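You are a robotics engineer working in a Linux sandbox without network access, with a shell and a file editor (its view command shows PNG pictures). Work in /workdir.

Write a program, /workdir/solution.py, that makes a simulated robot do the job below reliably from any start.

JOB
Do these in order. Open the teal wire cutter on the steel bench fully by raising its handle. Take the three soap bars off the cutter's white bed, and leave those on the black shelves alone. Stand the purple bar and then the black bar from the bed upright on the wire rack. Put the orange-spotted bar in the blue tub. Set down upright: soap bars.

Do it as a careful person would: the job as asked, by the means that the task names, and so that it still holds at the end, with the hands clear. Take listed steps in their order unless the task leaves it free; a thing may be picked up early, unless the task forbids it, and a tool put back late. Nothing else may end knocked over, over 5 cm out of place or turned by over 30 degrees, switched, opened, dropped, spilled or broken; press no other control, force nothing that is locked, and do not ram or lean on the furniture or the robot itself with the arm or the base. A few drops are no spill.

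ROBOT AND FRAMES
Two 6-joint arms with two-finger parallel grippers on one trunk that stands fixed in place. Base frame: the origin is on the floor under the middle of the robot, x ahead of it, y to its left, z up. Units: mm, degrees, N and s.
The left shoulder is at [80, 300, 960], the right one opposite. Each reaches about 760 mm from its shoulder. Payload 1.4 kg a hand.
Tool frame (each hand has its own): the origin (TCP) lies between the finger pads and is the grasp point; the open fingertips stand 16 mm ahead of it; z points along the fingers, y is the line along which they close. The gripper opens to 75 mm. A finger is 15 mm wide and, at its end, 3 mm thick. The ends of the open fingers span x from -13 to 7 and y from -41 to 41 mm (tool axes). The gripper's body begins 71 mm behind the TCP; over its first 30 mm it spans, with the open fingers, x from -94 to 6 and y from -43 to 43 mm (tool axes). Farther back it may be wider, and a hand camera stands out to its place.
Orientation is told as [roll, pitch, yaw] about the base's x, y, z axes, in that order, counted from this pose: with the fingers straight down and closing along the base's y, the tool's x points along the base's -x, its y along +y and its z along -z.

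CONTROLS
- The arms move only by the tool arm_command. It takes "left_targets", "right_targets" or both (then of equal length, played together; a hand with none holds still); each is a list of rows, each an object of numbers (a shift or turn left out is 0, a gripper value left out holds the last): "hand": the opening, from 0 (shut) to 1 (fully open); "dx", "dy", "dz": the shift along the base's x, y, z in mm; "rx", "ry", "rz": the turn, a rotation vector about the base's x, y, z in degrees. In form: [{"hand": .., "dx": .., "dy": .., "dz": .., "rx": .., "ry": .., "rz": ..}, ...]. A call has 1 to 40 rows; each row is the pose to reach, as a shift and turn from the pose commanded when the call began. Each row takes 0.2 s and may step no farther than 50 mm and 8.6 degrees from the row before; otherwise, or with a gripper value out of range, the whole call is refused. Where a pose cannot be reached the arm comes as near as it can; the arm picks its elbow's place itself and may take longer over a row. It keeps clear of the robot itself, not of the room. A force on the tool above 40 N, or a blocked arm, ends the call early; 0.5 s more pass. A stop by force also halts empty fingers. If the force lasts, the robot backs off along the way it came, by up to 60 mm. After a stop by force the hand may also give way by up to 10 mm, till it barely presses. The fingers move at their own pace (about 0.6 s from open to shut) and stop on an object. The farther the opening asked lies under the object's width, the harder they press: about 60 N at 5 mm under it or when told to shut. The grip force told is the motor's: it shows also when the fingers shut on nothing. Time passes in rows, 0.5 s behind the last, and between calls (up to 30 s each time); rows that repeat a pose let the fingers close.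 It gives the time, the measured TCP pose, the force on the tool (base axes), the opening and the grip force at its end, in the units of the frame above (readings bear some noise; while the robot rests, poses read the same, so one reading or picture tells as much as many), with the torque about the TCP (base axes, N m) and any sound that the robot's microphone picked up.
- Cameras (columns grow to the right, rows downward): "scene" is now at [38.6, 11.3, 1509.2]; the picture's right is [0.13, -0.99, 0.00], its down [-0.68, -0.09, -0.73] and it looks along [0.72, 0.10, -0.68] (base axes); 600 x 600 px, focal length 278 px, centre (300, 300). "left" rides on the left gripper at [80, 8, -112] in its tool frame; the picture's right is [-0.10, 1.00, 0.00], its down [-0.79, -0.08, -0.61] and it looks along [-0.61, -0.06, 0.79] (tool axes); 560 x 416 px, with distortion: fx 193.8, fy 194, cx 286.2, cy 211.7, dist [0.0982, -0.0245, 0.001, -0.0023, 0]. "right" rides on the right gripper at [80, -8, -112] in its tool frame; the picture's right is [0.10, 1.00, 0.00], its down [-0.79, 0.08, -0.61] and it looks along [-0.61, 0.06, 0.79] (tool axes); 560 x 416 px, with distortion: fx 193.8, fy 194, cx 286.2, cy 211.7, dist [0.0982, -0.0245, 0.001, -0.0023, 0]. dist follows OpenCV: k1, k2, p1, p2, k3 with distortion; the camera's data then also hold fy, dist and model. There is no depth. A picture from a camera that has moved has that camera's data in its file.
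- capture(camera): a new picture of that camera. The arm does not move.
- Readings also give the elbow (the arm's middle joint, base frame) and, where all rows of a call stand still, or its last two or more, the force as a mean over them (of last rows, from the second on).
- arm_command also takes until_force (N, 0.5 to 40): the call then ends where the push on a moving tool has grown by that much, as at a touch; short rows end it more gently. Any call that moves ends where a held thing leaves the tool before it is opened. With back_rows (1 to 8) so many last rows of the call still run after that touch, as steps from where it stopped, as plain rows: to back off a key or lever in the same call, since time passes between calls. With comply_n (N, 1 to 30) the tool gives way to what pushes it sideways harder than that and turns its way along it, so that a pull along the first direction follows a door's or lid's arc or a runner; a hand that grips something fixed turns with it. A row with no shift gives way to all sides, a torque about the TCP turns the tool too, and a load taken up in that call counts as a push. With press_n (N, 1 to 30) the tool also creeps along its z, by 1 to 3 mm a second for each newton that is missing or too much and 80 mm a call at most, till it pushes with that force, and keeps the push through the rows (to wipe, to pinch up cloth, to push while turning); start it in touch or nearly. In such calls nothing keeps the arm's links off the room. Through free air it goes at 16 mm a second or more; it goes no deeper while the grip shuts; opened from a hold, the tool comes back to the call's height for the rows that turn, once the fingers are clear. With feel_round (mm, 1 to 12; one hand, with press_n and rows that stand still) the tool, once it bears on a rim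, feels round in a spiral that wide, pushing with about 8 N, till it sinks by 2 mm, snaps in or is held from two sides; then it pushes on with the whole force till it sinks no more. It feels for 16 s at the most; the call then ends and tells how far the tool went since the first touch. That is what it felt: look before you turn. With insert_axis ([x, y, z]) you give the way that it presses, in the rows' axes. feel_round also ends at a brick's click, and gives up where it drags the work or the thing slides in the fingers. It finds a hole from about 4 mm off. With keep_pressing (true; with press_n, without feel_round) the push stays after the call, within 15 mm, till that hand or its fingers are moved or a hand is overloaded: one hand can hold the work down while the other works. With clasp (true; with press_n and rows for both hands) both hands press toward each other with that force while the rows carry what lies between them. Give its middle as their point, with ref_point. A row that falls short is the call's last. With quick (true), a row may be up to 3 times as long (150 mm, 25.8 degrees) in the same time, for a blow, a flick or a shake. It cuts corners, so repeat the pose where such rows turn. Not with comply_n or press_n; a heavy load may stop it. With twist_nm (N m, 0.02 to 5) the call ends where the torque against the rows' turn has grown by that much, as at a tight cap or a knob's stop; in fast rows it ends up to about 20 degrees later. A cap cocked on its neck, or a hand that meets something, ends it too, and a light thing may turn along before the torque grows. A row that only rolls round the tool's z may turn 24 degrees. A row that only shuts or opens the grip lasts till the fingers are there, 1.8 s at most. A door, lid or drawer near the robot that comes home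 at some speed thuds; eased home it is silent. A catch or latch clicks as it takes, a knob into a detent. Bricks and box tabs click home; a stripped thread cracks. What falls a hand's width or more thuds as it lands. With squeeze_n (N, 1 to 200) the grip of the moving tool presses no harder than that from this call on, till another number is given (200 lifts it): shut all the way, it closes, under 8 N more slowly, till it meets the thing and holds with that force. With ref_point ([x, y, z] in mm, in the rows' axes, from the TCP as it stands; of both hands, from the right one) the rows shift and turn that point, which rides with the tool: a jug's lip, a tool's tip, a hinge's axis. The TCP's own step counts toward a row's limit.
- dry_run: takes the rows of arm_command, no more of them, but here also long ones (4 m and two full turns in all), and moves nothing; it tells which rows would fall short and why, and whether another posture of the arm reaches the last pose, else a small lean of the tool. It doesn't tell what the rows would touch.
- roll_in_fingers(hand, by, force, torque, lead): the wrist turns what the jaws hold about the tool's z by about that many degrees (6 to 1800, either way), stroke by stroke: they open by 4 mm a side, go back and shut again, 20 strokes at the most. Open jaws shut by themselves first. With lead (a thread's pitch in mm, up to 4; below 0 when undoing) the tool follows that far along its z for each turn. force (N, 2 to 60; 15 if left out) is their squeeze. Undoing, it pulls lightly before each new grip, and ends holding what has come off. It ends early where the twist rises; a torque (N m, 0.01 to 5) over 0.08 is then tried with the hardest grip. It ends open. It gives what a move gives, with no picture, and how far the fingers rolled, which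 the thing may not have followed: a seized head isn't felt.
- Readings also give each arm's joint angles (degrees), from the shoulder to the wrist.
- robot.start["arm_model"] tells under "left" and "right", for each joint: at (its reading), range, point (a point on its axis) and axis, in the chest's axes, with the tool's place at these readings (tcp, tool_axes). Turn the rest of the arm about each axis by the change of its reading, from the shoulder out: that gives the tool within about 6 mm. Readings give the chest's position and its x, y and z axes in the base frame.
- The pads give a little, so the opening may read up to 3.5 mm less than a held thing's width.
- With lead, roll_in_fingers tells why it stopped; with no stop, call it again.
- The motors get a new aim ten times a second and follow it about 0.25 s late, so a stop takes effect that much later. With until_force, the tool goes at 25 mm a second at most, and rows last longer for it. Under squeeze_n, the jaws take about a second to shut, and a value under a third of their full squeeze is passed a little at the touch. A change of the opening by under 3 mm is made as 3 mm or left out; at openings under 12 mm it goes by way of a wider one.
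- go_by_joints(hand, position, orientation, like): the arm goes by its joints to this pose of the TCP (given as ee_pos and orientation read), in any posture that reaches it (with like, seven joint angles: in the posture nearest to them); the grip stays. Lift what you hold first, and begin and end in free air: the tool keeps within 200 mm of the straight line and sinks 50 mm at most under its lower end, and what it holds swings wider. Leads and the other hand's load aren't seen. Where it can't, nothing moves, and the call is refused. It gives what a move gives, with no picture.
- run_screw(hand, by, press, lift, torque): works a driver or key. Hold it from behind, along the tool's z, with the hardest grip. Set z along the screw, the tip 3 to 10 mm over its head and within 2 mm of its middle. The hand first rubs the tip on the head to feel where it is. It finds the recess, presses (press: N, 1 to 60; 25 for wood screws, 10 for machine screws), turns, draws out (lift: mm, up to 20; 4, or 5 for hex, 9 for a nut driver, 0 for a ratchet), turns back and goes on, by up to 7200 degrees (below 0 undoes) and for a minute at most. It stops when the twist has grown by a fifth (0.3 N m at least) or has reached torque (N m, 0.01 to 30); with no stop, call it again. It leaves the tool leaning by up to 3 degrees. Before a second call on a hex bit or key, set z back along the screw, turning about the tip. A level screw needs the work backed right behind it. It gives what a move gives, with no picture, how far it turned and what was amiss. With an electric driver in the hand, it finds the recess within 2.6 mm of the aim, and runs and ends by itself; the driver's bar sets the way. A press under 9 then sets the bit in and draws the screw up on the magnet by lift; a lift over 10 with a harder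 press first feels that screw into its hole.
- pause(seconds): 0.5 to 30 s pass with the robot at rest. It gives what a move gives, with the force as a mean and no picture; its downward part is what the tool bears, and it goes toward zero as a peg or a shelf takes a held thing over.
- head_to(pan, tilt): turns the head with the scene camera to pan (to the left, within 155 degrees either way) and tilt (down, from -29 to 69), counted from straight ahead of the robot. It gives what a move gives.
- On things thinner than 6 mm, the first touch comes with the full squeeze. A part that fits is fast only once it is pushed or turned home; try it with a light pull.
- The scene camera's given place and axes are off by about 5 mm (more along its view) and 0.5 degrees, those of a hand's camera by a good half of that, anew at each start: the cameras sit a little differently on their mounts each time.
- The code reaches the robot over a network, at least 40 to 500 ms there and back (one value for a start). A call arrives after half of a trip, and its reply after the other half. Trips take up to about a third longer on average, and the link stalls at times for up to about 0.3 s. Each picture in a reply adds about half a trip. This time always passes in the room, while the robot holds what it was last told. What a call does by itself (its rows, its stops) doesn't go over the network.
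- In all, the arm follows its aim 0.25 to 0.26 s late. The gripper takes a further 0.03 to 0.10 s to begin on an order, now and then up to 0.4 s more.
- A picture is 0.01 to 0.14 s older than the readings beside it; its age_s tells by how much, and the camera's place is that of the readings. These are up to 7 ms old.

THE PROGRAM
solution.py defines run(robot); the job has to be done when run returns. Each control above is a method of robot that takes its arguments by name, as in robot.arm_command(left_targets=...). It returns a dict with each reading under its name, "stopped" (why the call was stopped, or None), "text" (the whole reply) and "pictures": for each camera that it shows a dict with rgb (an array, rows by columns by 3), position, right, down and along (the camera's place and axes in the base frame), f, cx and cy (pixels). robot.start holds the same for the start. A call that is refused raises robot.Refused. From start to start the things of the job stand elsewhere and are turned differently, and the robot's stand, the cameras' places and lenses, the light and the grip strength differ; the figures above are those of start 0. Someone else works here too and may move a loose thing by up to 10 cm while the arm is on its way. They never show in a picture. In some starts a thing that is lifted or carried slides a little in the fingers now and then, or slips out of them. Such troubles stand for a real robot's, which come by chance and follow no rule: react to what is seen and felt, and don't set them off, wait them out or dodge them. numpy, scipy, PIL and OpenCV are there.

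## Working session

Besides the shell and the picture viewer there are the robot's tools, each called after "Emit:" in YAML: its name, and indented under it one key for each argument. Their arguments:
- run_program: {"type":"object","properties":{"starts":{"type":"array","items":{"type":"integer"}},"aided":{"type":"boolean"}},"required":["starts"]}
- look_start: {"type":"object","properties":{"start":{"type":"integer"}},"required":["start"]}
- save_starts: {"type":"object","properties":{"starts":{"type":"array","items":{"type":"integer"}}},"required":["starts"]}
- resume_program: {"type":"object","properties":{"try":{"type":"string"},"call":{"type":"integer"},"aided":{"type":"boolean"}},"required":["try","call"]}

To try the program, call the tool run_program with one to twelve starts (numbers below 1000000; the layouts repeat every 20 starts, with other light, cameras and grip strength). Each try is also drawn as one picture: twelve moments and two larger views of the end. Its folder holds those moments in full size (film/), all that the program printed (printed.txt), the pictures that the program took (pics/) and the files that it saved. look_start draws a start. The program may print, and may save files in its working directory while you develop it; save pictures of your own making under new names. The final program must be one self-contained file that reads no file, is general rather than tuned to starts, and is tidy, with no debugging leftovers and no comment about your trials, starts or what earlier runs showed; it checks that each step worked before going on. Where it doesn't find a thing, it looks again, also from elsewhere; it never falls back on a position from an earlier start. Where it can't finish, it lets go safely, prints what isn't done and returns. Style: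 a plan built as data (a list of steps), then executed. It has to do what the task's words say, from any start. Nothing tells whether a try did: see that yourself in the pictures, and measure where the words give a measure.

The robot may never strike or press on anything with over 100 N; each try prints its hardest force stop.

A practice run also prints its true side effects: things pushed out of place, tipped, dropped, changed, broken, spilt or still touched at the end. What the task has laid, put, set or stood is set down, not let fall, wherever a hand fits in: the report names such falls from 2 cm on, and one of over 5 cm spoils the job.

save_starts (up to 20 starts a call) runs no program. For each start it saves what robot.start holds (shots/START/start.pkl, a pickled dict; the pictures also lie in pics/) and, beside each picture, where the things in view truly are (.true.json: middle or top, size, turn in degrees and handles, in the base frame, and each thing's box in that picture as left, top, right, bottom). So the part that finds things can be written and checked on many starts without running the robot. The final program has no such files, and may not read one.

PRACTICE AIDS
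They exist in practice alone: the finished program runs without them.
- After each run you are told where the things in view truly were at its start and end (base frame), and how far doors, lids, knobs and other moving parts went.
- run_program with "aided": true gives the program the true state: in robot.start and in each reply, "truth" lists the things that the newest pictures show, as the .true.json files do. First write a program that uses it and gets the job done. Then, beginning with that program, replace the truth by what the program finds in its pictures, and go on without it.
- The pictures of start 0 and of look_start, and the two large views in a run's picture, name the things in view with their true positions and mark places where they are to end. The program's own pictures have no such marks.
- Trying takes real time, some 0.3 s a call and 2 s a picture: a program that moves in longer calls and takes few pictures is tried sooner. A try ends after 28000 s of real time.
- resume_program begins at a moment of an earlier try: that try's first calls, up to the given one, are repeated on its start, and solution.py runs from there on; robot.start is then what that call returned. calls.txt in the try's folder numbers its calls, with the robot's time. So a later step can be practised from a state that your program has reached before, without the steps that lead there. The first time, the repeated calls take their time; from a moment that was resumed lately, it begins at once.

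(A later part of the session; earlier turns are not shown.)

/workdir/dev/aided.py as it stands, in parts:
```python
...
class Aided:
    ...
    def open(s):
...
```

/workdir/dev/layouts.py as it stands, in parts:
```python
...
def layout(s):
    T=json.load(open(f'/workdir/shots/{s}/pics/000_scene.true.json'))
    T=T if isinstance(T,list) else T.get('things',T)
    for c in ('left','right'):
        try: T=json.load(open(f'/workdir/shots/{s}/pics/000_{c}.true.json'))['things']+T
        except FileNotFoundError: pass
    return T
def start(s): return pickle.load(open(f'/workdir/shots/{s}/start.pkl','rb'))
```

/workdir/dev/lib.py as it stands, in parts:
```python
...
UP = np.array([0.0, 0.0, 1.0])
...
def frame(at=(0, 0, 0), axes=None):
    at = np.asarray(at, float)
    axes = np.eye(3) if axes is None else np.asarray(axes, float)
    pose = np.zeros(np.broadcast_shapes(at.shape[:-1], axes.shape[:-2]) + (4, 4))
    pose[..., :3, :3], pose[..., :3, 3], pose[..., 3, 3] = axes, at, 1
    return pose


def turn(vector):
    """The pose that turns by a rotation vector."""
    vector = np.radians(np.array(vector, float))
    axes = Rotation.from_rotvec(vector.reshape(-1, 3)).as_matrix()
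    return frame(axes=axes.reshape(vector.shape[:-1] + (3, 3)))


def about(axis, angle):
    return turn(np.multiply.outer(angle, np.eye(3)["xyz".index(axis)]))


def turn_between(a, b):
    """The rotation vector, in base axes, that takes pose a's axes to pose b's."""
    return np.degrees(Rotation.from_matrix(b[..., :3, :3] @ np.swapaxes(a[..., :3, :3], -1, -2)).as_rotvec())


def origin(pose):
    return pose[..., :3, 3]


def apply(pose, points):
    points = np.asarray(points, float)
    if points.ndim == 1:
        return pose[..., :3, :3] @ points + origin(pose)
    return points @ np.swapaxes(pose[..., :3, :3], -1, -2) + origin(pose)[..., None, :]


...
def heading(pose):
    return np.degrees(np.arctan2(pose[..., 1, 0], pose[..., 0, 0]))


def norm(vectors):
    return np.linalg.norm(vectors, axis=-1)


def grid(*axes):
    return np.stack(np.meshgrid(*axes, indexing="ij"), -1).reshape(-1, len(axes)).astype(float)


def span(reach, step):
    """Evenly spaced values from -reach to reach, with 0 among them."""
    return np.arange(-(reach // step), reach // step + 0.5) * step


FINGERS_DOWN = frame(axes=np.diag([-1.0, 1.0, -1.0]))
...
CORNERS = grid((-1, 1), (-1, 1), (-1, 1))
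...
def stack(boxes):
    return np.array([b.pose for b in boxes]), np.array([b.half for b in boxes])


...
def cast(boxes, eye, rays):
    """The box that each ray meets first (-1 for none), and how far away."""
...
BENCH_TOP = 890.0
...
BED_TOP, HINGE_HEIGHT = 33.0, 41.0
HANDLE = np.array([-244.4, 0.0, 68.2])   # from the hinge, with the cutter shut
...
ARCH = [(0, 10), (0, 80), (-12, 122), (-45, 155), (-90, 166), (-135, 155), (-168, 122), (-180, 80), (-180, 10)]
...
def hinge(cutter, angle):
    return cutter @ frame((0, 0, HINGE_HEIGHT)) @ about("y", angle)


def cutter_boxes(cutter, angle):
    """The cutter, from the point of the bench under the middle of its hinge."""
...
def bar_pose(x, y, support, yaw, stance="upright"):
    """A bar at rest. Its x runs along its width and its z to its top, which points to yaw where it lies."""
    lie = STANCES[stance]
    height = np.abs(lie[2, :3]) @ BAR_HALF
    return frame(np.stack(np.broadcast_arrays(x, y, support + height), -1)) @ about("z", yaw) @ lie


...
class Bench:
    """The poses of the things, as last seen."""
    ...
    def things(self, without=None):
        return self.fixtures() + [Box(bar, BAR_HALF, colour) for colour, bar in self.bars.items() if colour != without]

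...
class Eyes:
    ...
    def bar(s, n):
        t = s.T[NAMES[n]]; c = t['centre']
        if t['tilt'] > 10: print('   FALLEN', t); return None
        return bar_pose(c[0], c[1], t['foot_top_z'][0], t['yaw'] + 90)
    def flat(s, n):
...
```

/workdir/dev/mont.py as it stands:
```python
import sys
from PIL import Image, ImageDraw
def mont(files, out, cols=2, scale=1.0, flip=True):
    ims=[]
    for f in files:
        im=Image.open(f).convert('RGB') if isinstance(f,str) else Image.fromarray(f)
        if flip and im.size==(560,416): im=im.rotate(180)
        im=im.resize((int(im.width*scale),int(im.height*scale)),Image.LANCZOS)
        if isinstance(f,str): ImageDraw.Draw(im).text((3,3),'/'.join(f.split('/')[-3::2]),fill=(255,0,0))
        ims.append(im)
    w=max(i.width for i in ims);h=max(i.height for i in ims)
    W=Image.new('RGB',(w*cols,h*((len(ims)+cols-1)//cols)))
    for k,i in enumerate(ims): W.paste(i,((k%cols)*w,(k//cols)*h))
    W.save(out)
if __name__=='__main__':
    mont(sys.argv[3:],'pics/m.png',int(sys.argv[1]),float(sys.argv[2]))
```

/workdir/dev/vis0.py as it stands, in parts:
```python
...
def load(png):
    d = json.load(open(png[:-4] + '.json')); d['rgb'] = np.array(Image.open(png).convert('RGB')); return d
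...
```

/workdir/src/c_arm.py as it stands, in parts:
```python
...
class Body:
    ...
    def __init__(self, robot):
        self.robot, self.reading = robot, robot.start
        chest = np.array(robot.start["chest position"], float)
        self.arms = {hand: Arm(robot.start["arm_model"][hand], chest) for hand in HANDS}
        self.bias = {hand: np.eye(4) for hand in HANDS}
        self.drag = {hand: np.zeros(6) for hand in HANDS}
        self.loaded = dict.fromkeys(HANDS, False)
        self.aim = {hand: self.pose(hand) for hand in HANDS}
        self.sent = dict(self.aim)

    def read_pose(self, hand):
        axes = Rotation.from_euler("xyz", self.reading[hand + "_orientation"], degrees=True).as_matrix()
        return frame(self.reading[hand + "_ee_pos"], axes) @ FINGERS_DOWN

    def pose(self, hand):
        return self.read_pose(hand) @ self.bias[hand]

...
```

Emit:
run_program:
  starts: [23,22,26]
  aided: true

```text
start 23: the program ran to its end; ended at 66 s after 40 calls; force stops 0; side effects: none; picture: runs/009_start23/film.png
truly, at the start (base frame, mm): soap cutter handle middle [784.0, -200.0, 1054.0], turned to 50.0 degrees (shut 0.0, open 74.0); lavender soap bar middle [705.0, -356.0, 965.0], turned 88.0 degrees; wire drying rack top [608.0, -516.0, 912.0], turned -5.0 degrees; charcoal soap bar middle [705.0, -244.0, 965.0], turned 92.0 degrees; orange-spotted soap bar middle [705.0, -100.0, 965.0], turned 90.0 degrees; scrap tub middle [600.0, 110.0, 930.0], turned 90.0 degrees; soap crumb middle [482.0, 44.0, 891.0], turned 170.0 degrees; wire drying rack middle [608.0, -516.0, 901.0], turned -5.0 degrees; wire soap cutter middle [674.0, -200.0, 922.0], turned 90.0 degrees; rubber stamp middle [630.0, 590.0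, 926.0], turned 90.0 degrees; soap box flap middle [695.0, 598.0, 1007.0], turned to 135.0 degrees (shut 0.0, open 135.0)
truly, at the end (base frame, mm): soap cutter handle middle [804.0, -200.0, 1055.0], turned to 59.4 degrees (shut 0.0, open 74.0); lavender soap bar middle [705.0, -355.0, 965.0], turned 88.0 degrees; wire drying rack top [608.0, -516.0, 912.0], turned -5.0 degrees; charcoal soap bar middle [705.0, -245.0, 965.0], turned 92.0 degrees; orange-spotted soap bar middle [705.0, -100.0, 965.0], turned 90.0 degrees; scrap tub middle [600.0, 110.0, 930.0], turned 90.0 degrees
truly, parts that move: soap cutter handle turns from 0 (shut) to 74 (open) degrees: 50 at the start, 50 to 59.4 on the way, 59.4 at the end; soap box flap turns from 0 (shut) to 135 (open) degrees: 135 at the start, 135 to 135 on the way, 135 at the end; fifth wire peg turns from 0 (shut) to 360 (open) degrees: 0 at the start, 0 to 0 on the way, 0 at the end; fourth wire peg turns from 0 (shut) to 360 (open) degrees: -0 at the start, -0 to -0 on the way, 0 at the end; sixth wire peg turns from 0 (shut) to 360 (open) degrees: 0 at the start, 0 to 0 on the way, 0 at the end; third wire peg turns from 0 (shut) to 360 (open) degrees: -0 at the start, -0 to -0 on the way, 0 at the end; seventh wire peg turns from 0 (shut) to 360 (open) degrees: -0 at the start, -0 to -0 on the way, 0 at the end; second wire peg turns from 0 (shut) to 360 (open) degrees: -0 at the start, -0 to -0 on the way, 0 at the end
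    hat [-2.  3. -3.] w50.0 a51.7 | hpinch [ 0.  2. -7.] w0.0 a55.0
angle 55.0
    hat [-4.  3.  1.] w50.0 a56.8 | hpinch [-1.  2. -5.] w0.0 a59.4
angle 59.4
open the cutter: the handle is out of reach
open the cutter: the handle is out of reach
open the cutter: the handle is out of reach
open the cutter: the handle is out of reach
open the cutter: the handle is out of reach
not done: open the cutter
not done: stand the purple bar on the rack
not done: stand the black bar on the rack
not done: stand the orange-spotted bar in the tub

start 22: the program ran to its end; ended at 177 s after 103 calls; force stops 0; side effects: none; picture: runs/009_start22/film.png
truly, at the start (base frame, mm): soap cutter handle middle [734.0, -50.0, 1054.0], turned to 50.0 degrees (shut 0.0, open 74.0); lavender soap bar middle [655.0, -206.0, 965.0], turned 88.0 degrees; charcoal soap bar middle [655.0, -94.0, 965.0], turned 92.0 degrees; orange-spotted soap bar middle [655.0, 50.0, 965.0], turned 90.0 degrees; scrap tub middle [550.0, 260.0, 930.0], turned 90.0 degrees; wire drying rack middle [566.0, -427.0, 901.0], turned -78.0 degrees; wire soap cutter middle [624.0, -50.0, 922.0], turned 90.0 degrees
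truly, at the end (base frame, mm): soap cutter handle middle [769.0, -50.0, 1053.0], turned to 66.1 degrees (shut 0.0, open 74.0); lavender soap bar middle [655.0, -205.0, 965.0], turned 88.0 degrees; wire drying rack top [566.0, -427.0, 912.0], turned -78.0 degrees; charcoal soap bar middle [655.0, -95.0, 965.0], turned 92.0 degrees; orange-spotted soap bar middle [655.0, 50.0, 965.0], turned 90.0 degrees; scrap tub middle [550.0, 260.0, 930.0], turned 90.0 degrees
truly, parts that move: soap cutter handle turns from 0 (shut) to 74 (open) degrees: 50 at the start, 50 to 66.3 on the way, 66.1 at the end; second wire peg turns from 0 (shut) to 360 (open) degrees: -0 at the start, -0 to -0 on the way, -0 at the end; third wire peg turns from 0 (shut) to 360 (open) degrees: -0 at the start, -0 to -0 on the way, -0 at the end; first wire peg turns from 0 (shut) to 360 (open) degrees: 0 at the start, 0 to 0 on the way, -0 at the end; fourth wire peg turns from 0 (shut) to 360 (open) degrees: -0 at the start, -0 to -0 on the way, -0 at the end; fifth wire peg turns from 0 (shut) to 360 (open) degrees: 0 at the start, 0 to 0 on the way, -0 at the end; seventh wire peg turns from 0 (shut) to 360 (open) degrees: -0 at the start, -0 to -0 on the way, -0 at the end; eighth wire peg turns from 0 (shut) to 360 (open) degrees: -0 at the start, -0 to -0 on the way, -0 at the end
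    hat [-3.  2. -4.] w50.1 a50.9 | hpinch [ 1.  2. -6.] w0.0 a54.3
angle 54.3
    hat [-3.  0. -4.] w49.9 a55.0 | hpinch [ -2.   1. -10.] w0.0 a57.9
angle 57.9
    hat [-3.  2. -0.] w49.7 a59.0 | hpinch [-2.  2. -5.] w0.0 a61.6
angle 61.6
    hat [-2.  0. -0.] w50.1 a62.4 | hpinch [-2.  0. -4.] w0.0 a65.2
angle 65.2
    hend [  3.   1. -38.] w11.0 a65.5
angle 65.5
    hend [  5.   2. -38.] w10.6 a65.9
angle 65.9
    hend [0. 0. 0.] w10.8 a66.3
angle 66.1
not done: open the cutter
not done: stand the purple bar on the rack
not done: stand the black bar on the rack
not done: stand the orange-spotted bar in the tub

start 26: the program crashed; ended at 9 s after 3 calls; force stops 0; side effects: none; picture: runs/009_start26/film.png
truly, at the start (base frame, mm): soap cutter handle middle [634.0, 150.0, 1054.0], turned to 50.0 degrees (shut 0.0, open 74.0); lavender soap bar middle [590.0, -14.0, 965.0], turned 88.0 degrees; wire drying rack top [508.0, -237.0, 912.0], turned -145.0 degrees; charcoal soap bar middle [555.0, 106.0, 965.0], turned 92.0 degrees; orange-spotted soap bar middle [555.0, 250.0, 965.0], turned 90.0 degrees; scrap tub middle [450.0, 460.0, 930.0], turned 90.0 degrees; alcohol spray bottle trigger middle [430.0, -559.0, 1070.0], turned to -0.0 degrees (shut 0.0, open 20.0); eleventh wire peg middle [528.0, 298.0, 1104.0], turned to -0.0 degrees (shut 0.0, open 360.0); ninth wire peg middle [528.0, 241.0, 1104.0], turned to 0.0 degrees (shut 0.0, open 360.0); alcohol spray bottle middle [430.0, -590.0, 1002.0], turned -90.0 degrees; seventh wire peg middle [528.0, 184.0, 1104.0], turned to -0.0 degrees (shut 0.0, open 360.0); sixth wire peg middle [528.0, 155.0, 1104.0], turned to 0.0 degrees (shut 0.0, open 360.0); fifth wire peg middle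 [528.0, 127.0, 1104.0], turned to 0.0 degrees (shut 0.0, open 360.0); fourth wire peg middle [528.0, 98.0, 1104.0], turned to -0.0 degrees (shut 0.0, open 360.0); wire soap cutter middle [524.0, 150.0, 922.0], turned 90.0 degrees; third wire peg middle [528.0, 70.0, 1104.0], turned to -0.0 degrees (shut 0.0, open 360.0)
truly, at the end (base frame, mm): soap cutter handle middle [634.0, 150.0, 1054.0], turned to 50.0 degrees (shut 0.0, open 74.0); lavender soap bar middle [590.0, -14.0, 965.0], turned 88.0 degrees; wire drying rack top [508.0, -237.0, 912.0], turned -145.0 degrees; charcoal soap bar middle [555.0, 106.0, 965.0], turned 92.0 degrees; orange-spotted soap bar middle [555.0, 250.0, 965.0], turned 90.0 degrees; scrap tub middle [450.0, 460.0, 930.0], turned 90.0 degrees; alcohol spray bottle trigger middle [430.0, -559.0, 1070.0], turned to -0.0 degrees (shut 0.0, open 20.0); alcohol spray bottle middle [430.0, -590.0, 1002.0], turned -90.0 degrees
truly, parts that move: soap cutter handle turns from 0 (shut) to 74 (open) degrees: 50 at the start, 50 to 50 on the way, 50 at the end; alcohol spray bottle trigger turns from 0 (shut) to 20 (open) degrees: -0 at the start, -0 to -0 on the way, -0 at the end; eleventh wire peg turns from 0 (shut) to 360 (open) degrees: -0 at the start, -0 to -0 on the way, -0 at the end; ninth wire peg turns from 0 (shut) to 360 (open) degrees: 0 at the start, 0 to 0 on the way, 0 at the end; seventh wire peg turns from 0 (shut) to 360 (open) degrees: -0 at the start, -0 to -0 on the way, -0 at the end; sixth wire peg turns from 0 (shut) to 360 (open) degrees: 0 at the start, 0 to 0 on the way, 0 at the end; fifth wire peg turns from 0 (shut) to 360 (open) degrees: 0 at the start, 0 to 0 on the way, 0 at the end; fourth wire peg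 turns from 0 (shut) to 360 (open) degrees: -0 at the start, -0 to -0 on the way, -0 at the end
Traceback (most recent call last):
  File "solution.py", line 996, in run
    job.begin()
    ~~~~~~~~~^^
  File "solution.py", line 778, in begin
    self.eyes.survey()
    ~~~~~~~~~~~~~~~~^^
  File "solution.py", line 728, in survey
    b.angle = h['now']; b.rack = s.flat('wire drying rack'); b.tub = s.flat('scrap tub')
                                 ~~~~~~^^^^^^^^^^^^^^^^^^^^
  File "solution.py", line 723, in flat
    t = s.T[n]; return frame((*t['centre'][:2], BENCH_TOP)) @ about('z', t['yaw'])
        ~~~^^^
KeyError: 'wire drying rack'
```

```bash
cd /workdir && ls runs/009_start22/pics | grep png | head -12 | tr '\n' ' '; python3 dev/mont.py 3 1.0 $(ls runs/009_start22/pics/*right.png | sed -n 2,4p) $(ls runs/007_start20/pics/*left.png | sed -n 2,3p) $(ls runs/007_start20/pics/080_left.png)
```

```text
000_left.png 000_right.png 000_scene.png 007_scene.png 011_right.png 013_right.png 015_right.png 018_right.png 021_right.png 027_scene.png 031_right.png 033_right.png 
```

View /workdir/pics/m.png

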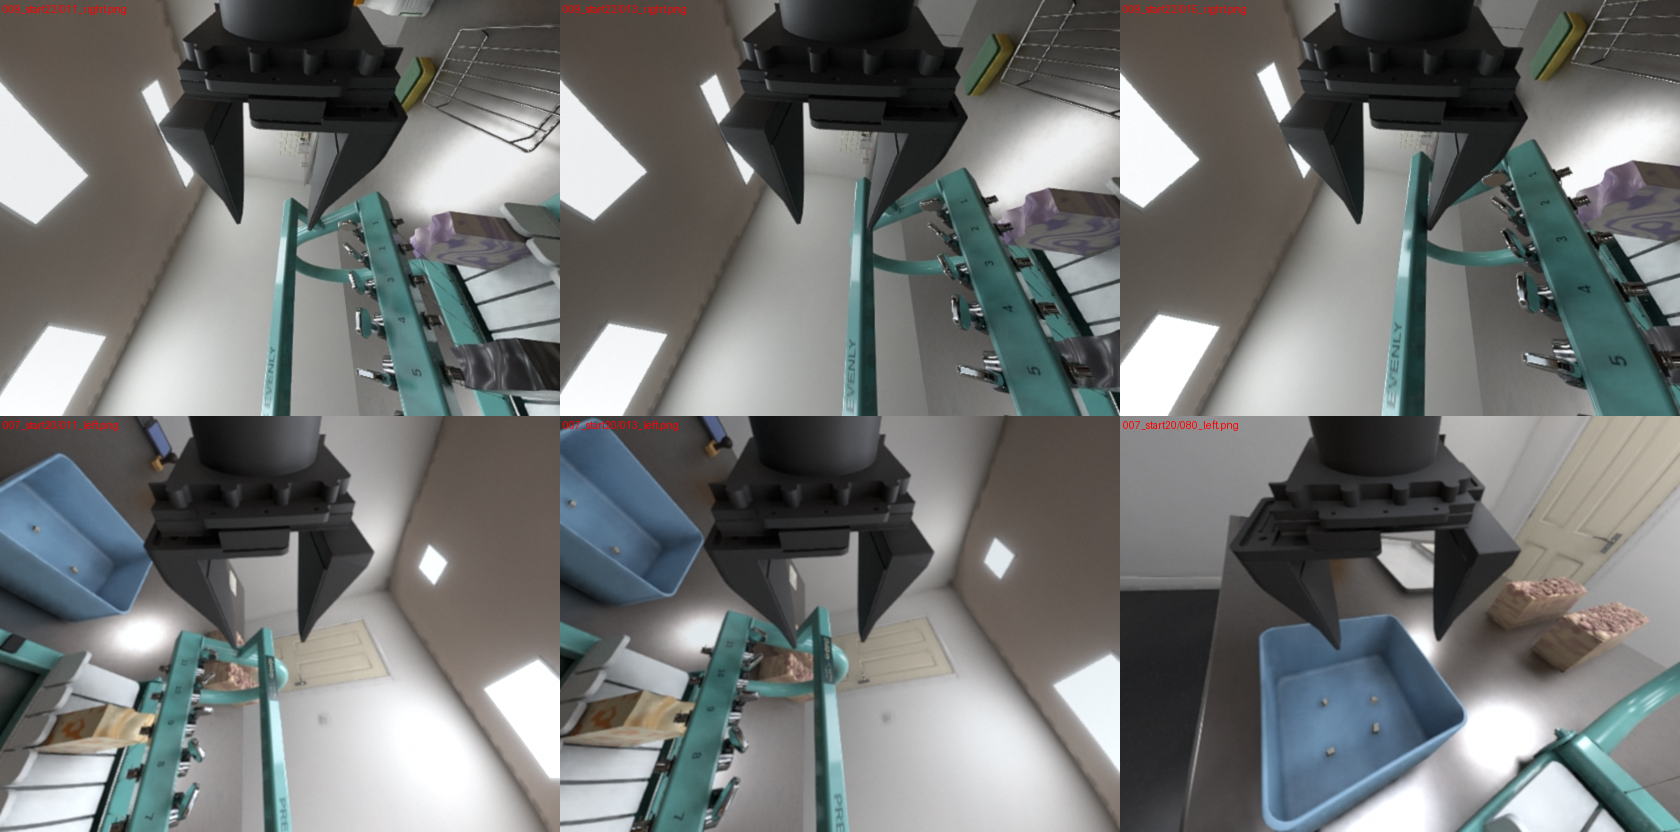

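```bash
cd /workdir && cat > src/b_view.py <<'E'


# ---------------------------------------------------------------- pictures

FINGER_HULL = np.array([(2, 0, 19), (2, 3, 19), (-8, 0, 17), (-8, 3, 17), (-22, 0, 6), (-57, 0, -40), (-57, 0, -68),
                        (-57, 27, -68), (3, 0, -68), (3, 27, -68), (0, 27, -42)], float)
PALM_HULLS = [grid((-60, 6), (-43, 43), (-92, -62)), grid((-60, -14), (-30, 30), (-150, -90))]
EDGES = np.array([(i, j) for i in range(8) for j in range(i) if bin(i ^ j).count("1") == 1])


def blur(image, sigma):
    return cv2.GaussianBlur(np.asarray(image, np.float32), (0, 0), sigma)


def ramp(values, low, high):
    return np.clip((values - low) / (high - low), 0, 1)


def sample(image, pixels):
    """The image at these positions, and 0 beyond its border."""
    flat = pixels.reshape(-1, 2).astype(np.float32)
    padded = np.concatenate([flat, np.zeros((-len(flat) % 2000 + 2000, 2), np.float32)]).reshape(-1, 2000, 2)
    values = cv2.remap(np.asarray(image, np.float32), padded, None, cv2.INTER_LINEAR)
    return values.reshape((-1,) + image.shape[2:])[:len(flat)].reshape(pixels.shape[:-1] + image.shape[2:])


class View:
    """A picture without distortion, the pose of its camera, and which of its pixels are free of the robot."""

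    def __init__(self, picture):
        self.f, self.centre = picture["f"], np.array([picture["cx"], picture["cy"]], float)
        u, _, v = np.linalg.svd(np.array([picture["right"], picture["down"], picture["along"]], float).T)
        self.pose = self.told = frame(picture["position"], u @ v)
        self.rgb = np.asarray(picture["rgb"], np.float32)
        self.free = np.ones(self.rgb.shape[:2], np.float32)
        if "dist" in picture:
            lens, pinhole = (np.array([[self.f, 0, self.centre[0]], [0, fy, self.centre[1]], [0, 0, 1]])
                             for fy in (picture["fy"], self.f))
            maps = cv2.initUndistortRectifyMap(lens, np.array(picture["dist"], float), None, pinhole,
                                               self.free.shape[::-1], cv2.CV_32FC1)
            self.rgb = cv2.remap(self.rgb, *maps, cv2.INTER_LINEAR, borderMode=cv2.BORDER_REPLICATE)
            self.free = cv2.remap(self.free, *maps, cv2.INTER_NEAREST)
        logs = np.log(blur(self.rgb, 0.7) + 12)
        tints = logs[..., (0, 2)] - logs[..., 1:2]
        self.red, self.blue = np.moveaxis(tints - np.median(tints[self.free > 0], 0), -1, 0)
        self.light = logs.mean(-1)

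    def project(self, points, pose=None):
        local = apply(np.linalg.inv(self.pose if pose is None else pose), points)
        return self.f * local[..., :2] / np.maximum(local[..., 2:], 1) + self.centre

    def rays(self, pixels):
        local = np.concatenate([(pixels - self.centre) / self.f, np.ones(pixels.shape[:-1] + (1,))], -1)
        return (local / norm(local)[..., None]) @ self.pose[:3, :3].T

    def on_plane(self, pixels, height):
        rays = self.rays(pixels)
        return origin(self.pose) + rays * (height - self.pose[2, 3]) / np.minimum(rays[..., 2:], -1e-3)

    def mask(self, hulls, grow=0, pose=None):
        """The pixels that these convex solids cover."""
        covered = np.zeros(self.free.shape, np.uint8)
        for hull in hulls:
            pixels = np.clip(self.project(hull, pose), -5000, 5000)
            cv2.fillConvexPoly(covered, cv2.convexHull(np.round(pixels).astype(np.int32)), 1)
        return cv2.dilate(covered, cv2.getStructuringElement(cv2.MORPH_ELLIPSE, (2 * grow + 1,) * 2)) > 0

    def hide_gripper(self, tool, opening):
        finger = FINGER_HULL + (0, opening / 2, 0)
        self.free[self.mask([finger, finger * (1, -1, 1)] + PALM_HULLS, 6, np.linalg.inv(tool) @ self.told)] = 0

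    def hide_balls(self, centres, radii):
        depths = apply(np.linalg.inv(self.pose), centres)[:, 2]
        self.free[self.mask([c + 0.9 * r * CORNERS for c, r, d in zip(centres, radii, depths) if d > 2 * r], 3)] = 0

    def teal(self):
        return ramp(-self.red, 0.12, 0.36) * ramp(-self.red * 0.45 - self.blue, -0.02, 0.08) * ramp(self.blue - self.red, 0, 0.1)

    def tub_blue(self):
        return ramp(self.blue - self.red, 0.15, 0.4) * ramp(self.blue + self.red * 0.4, -0.02, 0.06) * ramp(-self.red, 0.02, 0.1)


def climb(score, centre, spread, rounds=8, count=1200, seeds=None):
    """The parameters that score best, by drawing ever closer round the best so far. Also gives their score.

    score(parameters, fineness) rates many at once; fineness grows from 0 to 1.
    """
    random = np.random.default_rng(0)
    spread = np.asarray(spread, float)
    drawn = centre + spread * random.normal(size=(3 * count, len(spread))) if seeds is None else seeds
    for fineness in np.r_[np.linspace(0, 1, rounds - 2), 1, 1]:
        scores = score(drawn, fineness)
        order = np.argsort(-scores)[:count // 30]
        best, top = drawn[order], scores[order[0]]
        scatter = np.cov(best.T) * 0.6 + np.diag((spread * (0.012 + 0.1 * (1 - fineness))) ** 2)
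        steps = random.multivariate_normal(0 * spread, scatter, count) * random.uniform(0.2, 1.4, (count, 1))
        drawn = np.concatenate([best, best[random.integers(len(best), size=count)] + steps])
    return best[0], top


# ---------------------------------------------------------------- finding the cutter

TEAL_KINDS = ("teal", "handle", "arch")


def teal_edges(view, boxes):
    """Points where the cutter's teal parts border on something else, the part of each, and the way out in the picture."""
    eye, found = origin(view.pose), []
    for n, b in enumerate(boxes):
        if b.kind in ("teal", "handle"):
            corners = apply(b.pose, CORNERS * b.half)
            facing = CORNERS * apply(np.linalg.inv(b.pose), eye) > b.half
            for i, j in EDGES:
                if facing[i][CORNERS[i] == CORNERS[j]].sum() == 1:
                    way = corners[j] - corners[i]
                    for t in np.arange(4, norm(way), 8) / norm(way):
                        found.append([n, *(corners[i] + t * way), *(way / norm(way)), *origin(b.pose)])
    found = np.array(found)
    parts, points, ways, middles = found[:, 0].astype(int), found[:, 1:4], found[:, 4:7], found[:, 7:]
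    pixels = view.project(points)
    along = view.project(points + ways) - pixels
    out = along[:, ::-1] * (1, -1) / (norm(along)[:, None] + 1e-9)
    inward = middles - points - ways * ((middles - points) * ways).sum(1)[:, None]
    out *= np.sign(((pixels - view.project(points + 0.1 * inward)) * out).sum(1))[:, None]
    kinds = np.array([b.kind for b in boxes] + ["none"])
    solid = [b._replace(half=b.half * (b.kind != "wires")) for b in boxes]
    inside, outside = (cast(solid, eye, view.rays(pixels + step * out))[0] for step in (-0.7, 2.5))
    keep = (inside == parts) & ~np.isin(kinds[outside], TEAL_KINDS) & ((points - eye) @ view.pose[:3, 2] > 40)
    keep &= sample(view.free, pixels) > 0.9
    weights = np.minimum(norm(along), 1.0)
    keep = np.nonzero(keep)[0][::1 + keep.sum() // 350]
    return points[keep], parts[keep], out[keep], weights[keep]


class Contrast:
    """How much more of a colour lies just inside an outline than just outside it, from coarse to fine."""

    def __init__(self, colour, free, coarsest):
        self.colour, self.free, self.coarsest, self.levels = colour, free, coarsest, {}

    def __call__(self, pixels, out, fineness):
        reach = self.coarsest ** (1 - fineness) * 1.1 ** fineness
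        if reach not in self.levels:
            self.levels[reach] = blur(self.colour * self.free, 0.7 * reach) / (blur(self.free, 0.7 * reach) + 1e-3)
        level = self.levels[reach]
        return (sample(level, pixels - reach * out) - sample(level, pixels + reach * out)) * sample(self.free, pixels)


def nudged(pose, change):
    """A pose shifted and turned in its own axes by the six numbers of each change."""
    return pose @ frame(change[..., :3]) @ turn(change[..., 3:6])


def standing(parameters):
    """Poses on the bench from x, y and yaw."""
    x, y, yaw = np.moveaxis(parameters[..., :3], -1, 0)
    return frame(np.stack([x, y, 0 * x + BENCH_TOP], -1)) @ about("z", yaw)


def rough_cutter(view):
    """The cutter's x, y, yaw and opening angle that put the most of its teal beams on teal."""
    teal = view.teal() * view.free
    count, labels = cv2.connectedComponents((blur(teal, 6) > 0.12).astype(np.uint8))
    if count < 2:
        return None
    rows, columns = np.nonzero((labels == 1 + np.bincount(labels.ravel(), teal.ravel())[1:].argmax()) & (teal > 0.5))
    if len(rows) < 150:
        return None
    middle = view.on_plane(np.array([columns.mean(), rows.mean()]), BENCH_TOP + 130)
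    beams = []
    for b, turned in zip(cutter_boxes(np.eye(4), 0), cutter_boxes(np.eye(4), 90)):
        if b.kind in TEAL_KINDS and b.half[1] != 175:
            line = np.outer(span(b.half.max(), 14), np.eye(3)[b.half.argmax()])
            beams += [(*point, not np.allclose(b.pose, turned.pose)) for point in apply(b.pose, line)]
    points, swings = np.array(beams)[:, :3], np.array(beams)[:, 3] > 0

    def score(drawn, fineness):
        placed = place_cutter(points, swings, drawn)
        covered = sample(blur(teal, 7 - 5.5 * fineness), view.project(placed)) * (2.2 - 1.1 * fineness)
        return np.minimum(covered, 1).mean(1) - (np.abs(drawn[:, 3] - 44) > 48)

    return climb(score, np.r_[middle[:2] + (50, 0), 0, 55], (45, 30, 15, 25), 9)[0]


def place_cutter(points, swings, parameters):
    """Points of the shut cutter, some of which swing with the lid, for each x, y, yaw and opening angle."""
    cutter = standing(parameters)
    lid = hinge(cutter, parameters[..., 3]) @ frame(-HINGE_HEIGHT * UP)
    return np.where(swings[:, None], apply(lid, points), apply(cutter, points))


def find_cutter(view, others=()):
    """The cutter's pose and opening angle, or None. Corrects the pose of the scene camera on the way."""
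    guess = rough_cutter(view)
    if guess is None:
        return None
    fit, contrast = np.r_[guess, np.zeros(6)], Contrast(view.teal(), view.free, 3)
    doubt = np.array([4, 4, 7, 0.45, 0.45, 0.45])
    for spread in (1, 0.4):
        boxes = cutter_boxes(standing(fit), fit[3])
        points, parts, out, weights = teal_edges(view, boxes + list(others))
        swings = np.array([not np.allclose(a.pose, b.pose) for a, b in zip(boxes, cutter_boxes(standing(fit), fit[3] + 9))])[parts]
        lid = hinge(standing(fit), fit[3]) @ frame(-HINGE_HEIGHT * UP)
        points = np.where(swings[:, None], apply(np.linalg.inv(lid), points), apply(np.linalg.inv(standing(fit)), points))

        def score(drawn, fineness):
            pixels = view.project(place_cutter(points, swings, drawn), nudged(view.told, drawn[:, 4:]))
            fits = contrast(pixels, out, 1 - spread * (1 - fineness)) @ weights / weights.sum()
            return fits - 0.004 * ((drawn[:, 4:] / doubt) ** 2).sum(1)

        fit, quality = climb(score, fit, spread * np.r_[8, 6, 2, 3, doubt], 10, 900)
        view.pose = nudged(view.told, fit[4:])
    return (standing(fit), fit[3], quality)


def find_hand(view, tool, bias, boxes):
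    """Where the hand truly is in the frame that its motors report, from the cutter in its picture; or None."""
    mount, contrast = np.linalg.inv(tool) @ view.told, Contrast(view.teal(), view.free, 9)
    doubt = np.array([9, 9, 6, 3, 3, 3])
    fit = np.r_[origin(bias), turn_between(np.eye(4), bias)]
    for spread in (1, 0.3):
        view.pose = nudged(tool, fit) @ mount
        points, _, out, weights = teal_edges(view, boxes)
        if len(points) < 25:
            return None

        def score(drawn, fineness):
            pixels = view.project(points, nudged(tool, drawn) @ mount)
            fits = contrast(pixels, out, 1 - spread * (1 - fineness)) @ weights / weights.sum()
            return fits - 0.003 * ((drawn / doubt) ** 2).sum(1)

        fit, quality = climb(score, fit, spread * doubt, 12, 900)
    view.pose = nudged(tool, fit) @ mount
    return nudged(np.eye(4), fit), quality, len(points)
E
cat > build.sh <<'E'
cd /workdir
case $1 in
 truth) cat src/a_geom.py src/b_view.py src/c_arm.py src/d_plan.py dev/eyes_truth.py src/f_job.py > solution.py; cp solution.py dev/lib.py;;
 lib) cat src/a_geom.py src/b_*.py src/c_arm.py src/d_plan.py > dev/lib.py;;
esac
E
cat > dev/data.py <<'E'
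import sys,glob,pickle,time; sys.path.insert(0,'/workdir/dev')
from lib import *
from PIL import Image
np.set_printoptions(linewidth=200,suppress=True,precision=1)
NAMES = {"purple": "lavender soap bar", "black": "charcoal soap bar", "orange": "orange-spotted soap bar"}
def entries(pat='*'):
    for f in sorted(glob.glob(f'/workdir/runs/{pat}/log.pkl')):
        for n,e in enumerate(pickle.load(open(f,'rb'))):
            e['id']=f.split('/')[-2]+':%d'%n
            if e['carry'] in NAMES.values(): e['carry']=[k for k in NAMES if NAMES[k]==e['carry']][0]
            yield e
def read_pose(e,h):
    rd=e['reading']; return frame(rd[h+'_ee_pos'],Rotation.from_euler('xyz',rd[h+'_orientation'],degrees=True).as_matrix())@FINGERS_DOWN
def true_bench(e):
    T=e['T']; b=Bench(); h=T['soap cutter handle']; b.cutter=frame((*h['pivot'][:2],890)); b.angle=h['now']
    fl=lambda t: frame((*(t['centre'] if 'centre' in t else t['top'])[:2],890))@about('z',t['yaw'])
    if 'wire drying rack' in T: b.rack=fl(T['wire drying rack'])
    if 'scrap tub' in T: b.tub=fl(T['scrap tub'])
    for c,n in NAMES.items():
        if n in T and c!=e['carry'] and T[n]['tilt']<12: b.bars[c]=bar_pose(*T[n]['centre'][:2],T[n]['foot_top_z'][0],T[n]['yaw']+90)
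    return b
def overlay(v,boxes,k=1.5,crop=None,col=(255,0,0),im=None):
    if im is None: im=cv2.resize(np.clip(v.rgb,0,255).astype(np.uint8),None,fx=k,fy=k,interpolation=cv2.INTER_CUBIC)
    eye=origin(v.pose); boxes=[b for b in boxes if b.kind not in('wires','pegs','arch')]
    for b in boxes:
        c=apply(b.pose,CORNERS*b.half)
        P=np.concatenate([np.linspace(c[i],c[j],max(2,int(norm(c[i]-c[j])/4))) for i,j in EDGES]); D=P-eye; L=norm(D)
        ok=(cast(boxes,eye,D/L[:,None])[1]>L-1)&(D@v.pose[:3,2]>20)
        for u in v.project(P[ok]):
            if np.abs(u).max()<2000: cv2.circle(im,tuple(((u+.5)*k-.5).round().astype(int).tolist()),0,col)
    return im
def fin(im,txt=''):
    if im.shape[0]!=im.shape[1] and abs(im.shape[1]/im.shape[0]-560/416)<.01: im=np.ascontiguousarray(im[::-1,::-1])
    im=np.ascontiguousarray(im); cv2.putText(im,txt,(3,13),0,0.45,(255,255,0)); return im
def tile(ims,cols,out='/workdir/pics/m.png'):
    h=max(i.shape[0] for i in ims); w=max(i.shape[1] for i in ims)
    W=np.zeros((h*((len(ims)+cols-1)//cols),w*cols,3),np.uint8)
    for k,i in enumerate(ims):
        if i.ndim==2: i=np.dstack([i]*3)
        W[k//cols*h:k//cols*h+i.shape[0],k%cols*w:k%cols*w+i.shape[1]]=i
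    Image.fromarray(W).save(out)
def shot(s,cam='scene'): return pickle.load(open(f'/workdir/shots/{s}/start.pkl','rb'))['pictures'][cam]
E
sh build.sh lib; cat > dev/t_cutter.py <<'E'
from data import *
from layouts import layout
ims=[]
for s in range(20):
    v=View(shot(s)); t=time.time(); r=find_cutter(v); p=[t for t in layout(s) if t['name']=='soap cutter handle'][0]['pivot']
    print(s,(origin(r[0])-p)[:2],'yaw %.1f ang %.1f q %.2f'%(heading(r[0]),r[1],r[2]),origin(np.linalg.inv(v.told)@v.pose),'%.1fs'%(time.time()-t))
    if s<4: ims+=[(np.dstack([v.teal(),v.teal(),v.tub_blue()])*255).astype(np.uint8)[150:450,100:500]]
tile(ims,4)
E
cd dev; OMP_NUM_THREADS=1 python3 t_cutter.py
```

```text
0 [-8.1  2.2] yaw 0.4 ang 50.1 q 0.41 [-0.   2.3  5.3] 0.8s
1 [ -2.7 -10.1] yaw 0.3 ang 49.8 q 0.26 [0.5 0.1 2.3] 0.7s
2 [66.3 -8.7] yaw -0.8 ang 21.6 q 0.30 [ 0.1 -0.4 -0.6] 0.6s
3 [123.6   4.8] yaw -1.7 ang 17.3 q 0.31 [ 0.  -1.8 -3.9] 0.7s
4 [-4.9  8.8] yaw 0.4 ang 50.0 q 0.42 [ 0.2 -0.1 -0.2] 0.7s
5 [3.7 2.4] yaw -0.3 ang 50.1 q 0.45 [0.2 1.4 4.8] 0.7s
6 [0.2 1.1] yaw 0.2 ang 50.3 q 0.42 [-0.3  2.   5.4] 0.8s
7 [75.   0.5] yaw 0.3 ang 19.7 q 0.28 [-0.1 -0.8 -1.2] 0.7s
8 [44.7  6.7] yaw 0.6 ang 41.8 q 0.29 [0.  2.2 9.3] 0.7s
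9 [3.9 0.3] yaw -0.5 ang 49.7 q 0.43 [-0.1  1.7  4.3] 0.7s
10 [ -8.2 -11.7] yaw 0.2 ang 49.9 q 0.42 [0.3 0.4 2.5] 0.7s
11 [-4.9  1.5] yaw 0.8 ang 50.0 q 0.42 [-1.3  0.3  5.3] 0.7s
12 [33.3  6. ] yaw 0.9 ang 42.7 q 0.30 [-0.   1.4  3.3] 0.7s
13 [ 1.5 -2.1] yaw 0.2 ang 49.7 q 0.42 [0.4 0.8 3.8] 0.7s
14 [7.2 7.8] yaw 0.6 ang 50.5 q 0.43 [-0.2 -0.2 -3.5] 0.7s
15 [ 4.8 -1.9] yaw -0.1 ang 49.9 q 0.42 [0.1 1.5 4.1] 0.7s
16 [ 5.4 -4. ] yaw 0.2 ang 49.2 q 0.42 [-0.6  0.1  1.4] 0.7s
17 [4.3 2.9] yaw 0.6 ang 50.7 q 0.41 [-0.   1.7  4.6] 0.5s
18 [0.  4.2] yaw 0.8 ang 50.3 q 0.45 [-0.1  2.   3.8] 0.7s
19 [40.9  2.3] yaw -0.9 ang 42.9 q 0.30 [-0.3  0.6  3.2] 0.6s
```

View /workdir/pics/m.png

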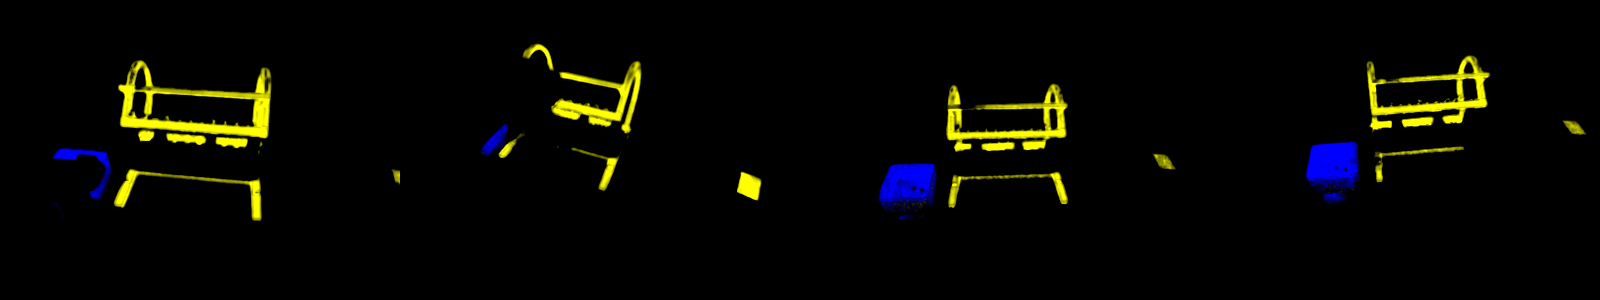

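```bash
cd /workdir && python3 - <<'E'
s=open('src/b_view.py').read()
a=s.index("def rough_cutter(view):"); b=s.index("def place_cutter")
s=s[:a]+'''def rough_cutter(view):
    """The cutter's x, y, yaw and opening angle that put the most of its teal beams on teal."""
    teal = view.teal() * view.free
    if teal.sum() < 200:
        return None
    middle = view.on_plane(np.array(cv2.minMaxLoc(blur(teal, 35))[3], float), BENCH_TOP + 130)
    fixed = [((-136, -160, 14), (-136, 160, 14)), ((0, -170, 50), (0, 170, 50))]
    fixed += [((-250, side, 16), (-150, side, 16)) for side in (-175, 175)]
    lid = [((-180, -175, 0), (-180, 175, 0)), (HANDLE - (0, 170, 0), HANDLE + (0, 170, 0))]
    lid += [((x0, side, z0), (x1, side, z1)) for (x0, z0), (x1, z1) in zip(ARCH, ARCH[1:]) for side in (-167, 167)]
    beams = [np.linspace(a, b, 2 + int(math.dist(a, b) / 22))[1:] for a, b in fixed + lid]
    swings = np.concatenate([np.full(len(beam), n >= len(fixed)) for n, beam in enumerate(beams)])
    points = np.concatenate(beams) + np.outer(swings, HINGE_HEIGHT * UP)

    def score(drawn, fineness):
        sigma = 3.5 - 2.3 * fineness
        covered = np.minimum(sample(blur(teal, sigma), view.project(place_cutter(points, swings, drawn))) * sigma, 1)
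        return covered[:, swings].mean(1) + covered[:, ~swings].mean(1) - (np.abs(drawn[:, 3] - 44) > 48)

    seeds = grid(middle[0] + 40 + span(120, 12), middle[1] + span(84, 12), span(32, 8), np.arange(6, 90, 8))
    return climb(score, None, (20, 20, 8, 10), 7, 1800, seeds)[0]


'''+s[b:]
s=s.replace("ramp(self.blue - self.red, 0, 0.1)\n","ramp(self.blue - self.red * 0.6, 0, 0.08)\n")
open('src/b_view.py','w').write(s)
E
sh build.sh lib; cd dev; OMP_NUM_THREADS=1 python3 t_cutter.py
```

```text
0 [-8.   3.1] yaw 0.5 ang 50.1 q 0.41 [-0.5  2.1  5.2] 1.1s
1 [-5.7 -9.7] yaw 0.5 ang 49.8 q 0.26 [0.3 0.3 1. ] 0.9s
2 [ 1.6 -7.3] yaw -0.3 ang 50.2 q 0.40 [ 0.2 -0.5 -0.6] 0.9s
3 [1.7 3.2] yaw -0.7 ang 50.9 q 0.38 [-0.4  0.3  0.6] 0.7s
4 [-4.5  8.7] yaw 0.6 ang 50.0 q 0.42 [ 0.2 -0.4 -0.2] 1.0s
5 [2.3 3.1] yaw -0.4 ang 50.1 q 0.45 [-0.1  1.9  4.3] 1.1s
6 [-0.7  0.5] yaw 0.2 ang 50.3 q 0.41 [-0.6  1.4  5.3] 0.9s
7 [ 6.5 -0.4] yaw -0.1 ang 50.0 q 0.35 [-0.2 -2.3 -6.3] 0.9s
8 [1.2 2.1] yaw -0.1 ang 50.0 q 0.40 [-0.2  1.   1.9] 0.9s
9 [4.  0.6] yaw -0.5 ang 49.7 q 0.43 [0.  1.4 4.5] 1.1s
10 [ -9.9 -10.9] yaw 0.2 ang 49.9 q 0.41 [-0.1  1.2  1.5] 0.9s
11 [-6.4 -3.6] yaw 0.8 ang 50.0 q 0.42 [-0.1  1.   2.4] 1.1s
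12 [-2.5  4.9] yaw 0.7 ang 49.7 q 0.42 [0.3 0.6 0.5] 0.9s
13 [-1.2 -1. ] yaw 0.1 ang 49.9 q 0.42 [0.1 0.9 1.7] 1.1s
14 [7.3 6.5] yaw 0.5 ang 50.4 q 0.42 [ 0.1 -0.7 -2.7] 0.9s
15 [ 4.9 -1.2] yaw -0.2 ang 49.9 q 0.42 [-0.6  1.5  4. ] 1.1s
16 [ 3.7 -5.6] yaw 0.0 ang 49.2 q 0.42 [-0.1  0.4  0.3] 0.9s
17 [3.9 2.3] yaw 0.4 ang 50.7 q 0.41 [-0.3  2.2  4.5] 0.9s
18 [0.5 3.6] yaw 0.7 ang 50.3 q 0.45 [-0.2  1.8  4.1] 0.9s
19 [ 5.4 -0.1] yaw -1.0 ang 49.9 q 0.41 [-0.1  0.2  0.7] 1.0s
```

```bash
cd /workdir/dev && cat > t_hand.py <<'E'
from data import *
ims=[];rows=[]
for e in entries(sys.argv[1]):
    if e['cam']=='scene' or e['tag'] not in sys.argv[2].split(','): continue
    h=e['cam']; v=View(e['pic']); b=true_bench(e); tool=read_pose(e,h); v.hide_gripper(tool,e['reading'][h+'_grip_width'])
    if e['carry']: v.free[v.mask([apply(frame((12,0,0))@about('y',-35),CORNERS*(45,18,60))],8,np.linalg.inv(tool)@v.told)]=0
    t=time.time(); r=find_hand(v,tool,np.eye(4),b.things())
    if r is None: print(e['id'],e['tag'],'none'); continue
    print(e['id'],h[0],e['tag'].ljust(8),tool[:3,:3]@origin(r[0]),tool[:3,:3]@turn_between(np.eye(4),r[0]),'q %.2f n %d'%r[1:],'%.1fs'%(time.time()-t))
    rows.append((r[1],fin(overlay(v,b.things(),1),e['id']+' q%.2f'%r[1])))
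rows.sort(key=lambda r:r[0]); tile([r[1] for r in rows[:6]],3)
E
OMP_NUM_THREADS=1 python3 t_hand.py '007_start2[07]' handle,pre,at,preplace,tub;  OMP_NUM_THREADS=1 python3 t_hand.py '009_start22' handle | head -5;  OMP_NUM_THREADS=1 python3 t_hand.py '007_start2[07]' handle,pre,preplace >/dev/null
```

```text
007_start20:1 l handle   [-6.7  2.5  1.4] [-1.2 -0.4 -0.8] q 0.32 n 120 0.2s
007_start20:2 l handle   [-2.5 -0.4  0.2] [-0.8  0.3  1.1] q 0.32 n 94 0.2s
007_start20:4 r pre      [-6.2  2.1  0.1] [-0.2 -0.3 -0. ] q 0.32 n 109 0.2s
007_start20:5 r pre      [-2.3  2.7  0.3] [-0.2 -0.2  0.4] q 0.29 n 61 0.1s
007_start20:6 r at       [0.7 3.3 1.4] [-0.8 -0.4 -0.8] q 0.17 n 47 0.1s
007_start20:9 r preplace [0.8 5.1 3. ] [0.1 0.  0.7] q 0.32 n 145 0.2s
007_start20:14 r pre      [9.8 4.2 8.4] [ 0.4 -0.2 -0.7] q 0.16 n 128 0.2s
007_start20:15 r pre      [ 6.3  3.2 10.2] [-0.7  3.1 -1.3] q 0.09 n 67 0.1s
007_start20:16 r at       [-3.   2.1 -1.7] [-0.5  0.1  0.3] q 0.39 n 25 0.1s
007_start20:19 r preplace [ -3.  -14.    3.6] [-0.6  0.   2.2] q 0.36 n 121 0.2s
007_start20:24 l tub      [ 6.1 -8.6  4.5] [ 2.  -2.1  0.1] q 0.51 n 41 0.1s
007_start20:25 l pre      [-1.2 -6.   7.5] [-1.1  2.8 -0.4] q 0.26 n 174 0.2s
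007_start20:26 l pre      [-0.7 -2.1 -0.4] [-1.7  0.2 -1.9] q 0.24 n 106 0.2s
007_start20:27 l at       [ 0.9 -7.6  7.5] [-0.6 -0.1 -0.5] q 0.20 n 96 0.2s
007_start20:30 preplace none
007_start27:1 l handle   [ -6.5   0.6 -21.4] [ 4.5  1.3 -1.2] q 0.27 n 171 0.3s
007_start27:2 l handle   [ -5.2  -4.9 -20.3] [ 4.6 -0.5  0.9] q 0.36 n 140 0.2s
007_start27:4 l handle   [  2.9  -0.7 -16.6] [3.4 2.9 0.7] q 0.28 n 112 0.2s
007_start27:5 l handle   [ -7.1  -1.4 -23.4] [ 3.5 -0.2  0.3] q 0.32 n 88 0.2s
007_start27:7 l pre      [-1.9  1.6 -8.4] [ 5.4  1.5 -1.2] q 0.25 n 116 0.2s
007_start27:8 l pre      [ -2.2 -13.4 -12.4] [1.7 1.1 1.1] q 0.14 n 78 0.1s
007_start27:9 l at       [ 1.6  1.4 -3.7] [2.8 4.3 2.4] q 0.24 n 44 0.1s
007_start27:12 l preplace [ 8.7 10.9 -3.1] [ 3.8  0.7 -2. ] q 0.31 n 122 0.2s
007_start27:16 r pre      [ 8.   1.1 -1. ] [-2.1  0.7 -0.5] q 0.23 n 105 0.2s
007_start27:17 r pre      [9.4 0.6 0.4] [-1.9  0.9 -0.9] q 0.27 n 73 0.1s
007_start27:18 r at       [10.8  3.4 -1. ] [-2.2  0.6 -0.6] q 0.21 n 65 0.1s
007_start27:21 r preplace [10.3 22.7  1. ] [-1.   1.1 -1.6] q 0.20 n 125 0.2s
007_start27:26 l pre      [ 7.1  6.8 12.7] [ 4.1  6.4 -0.6] q 0.19 n 115 0.2s
007_start27:27 l pre      [ 7.5 -4.7  3.5] [4.2 6.  1.8] q 0.15 n 81 0.1s
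007_start27:28 at none
007_start27:31 l preplace [13.   0.2  3.1] [4.5 1.6 1.1] q 0.20 n 180 0.3s
007_start27:35 r pre      [ 6.2 -5.8 10.4] [-2.   2.  -0.4] q 0.17 n 169 0.2s
007_start27:36 r pre      [ 8.5 -4.7 15.2] [-3.   1.4 -0.4] q 0.17 n 99 0.2s
007_start27:37 r at       [-8.7  4.2  2.3] [-1.7  1.3 -2.5] q 0.25 n 104 0.2s
007_start27:40 preplace none
007_start27:45 l tub      [ 3.7 -7.9 -6. ] [ 0.8  2.4 -3.3] q 0.35 n 210 0.3s
007_start27:46 l pre      [12.2 -7.8  9.5] [3.  8.1 0.1] q 0.20 n 120 0.2s
007_start27:47 l pre      [ 6.2 -8.4  4.3] [3.4 6.4 0.5] q 0.15 n 91 0.2s
007_start27:48 l at       [-1.2  4.5 -8. ] [ 3.4  1.3 -1.2] q 0.29 n 74 0.1s
007_start27:51 l preplace [11.3  3.8  3.9] [ 2.   3.2 -2.1] q 0.23 n 204 0.2s
009_start22:1 r handle   [-23.5   4.4  10.5] [-2.  -4.6 -1.2] q 0.25 n 116 0.2s
009_start22:2 r handle   [-4.3  6.1 17.1] [-1.8  1.9 -1.3] q 0.33 n 73 0.1s
009_start22:7 r handle   [-15.2   6.1  13.4] [-1.7 -3.4 -2.2] q 0.23 n 99 0.2s
009_start22:8 r handle   [ 3.2  6.9 16.6] [-2.3  5.  -1.5] q 0.35 n 80 0.1s
009_start22:13 r handle   [-12.1   2.7  11.1] [-1.7 -2.7 -1.3] q 0.23 n 104 0.2s
```

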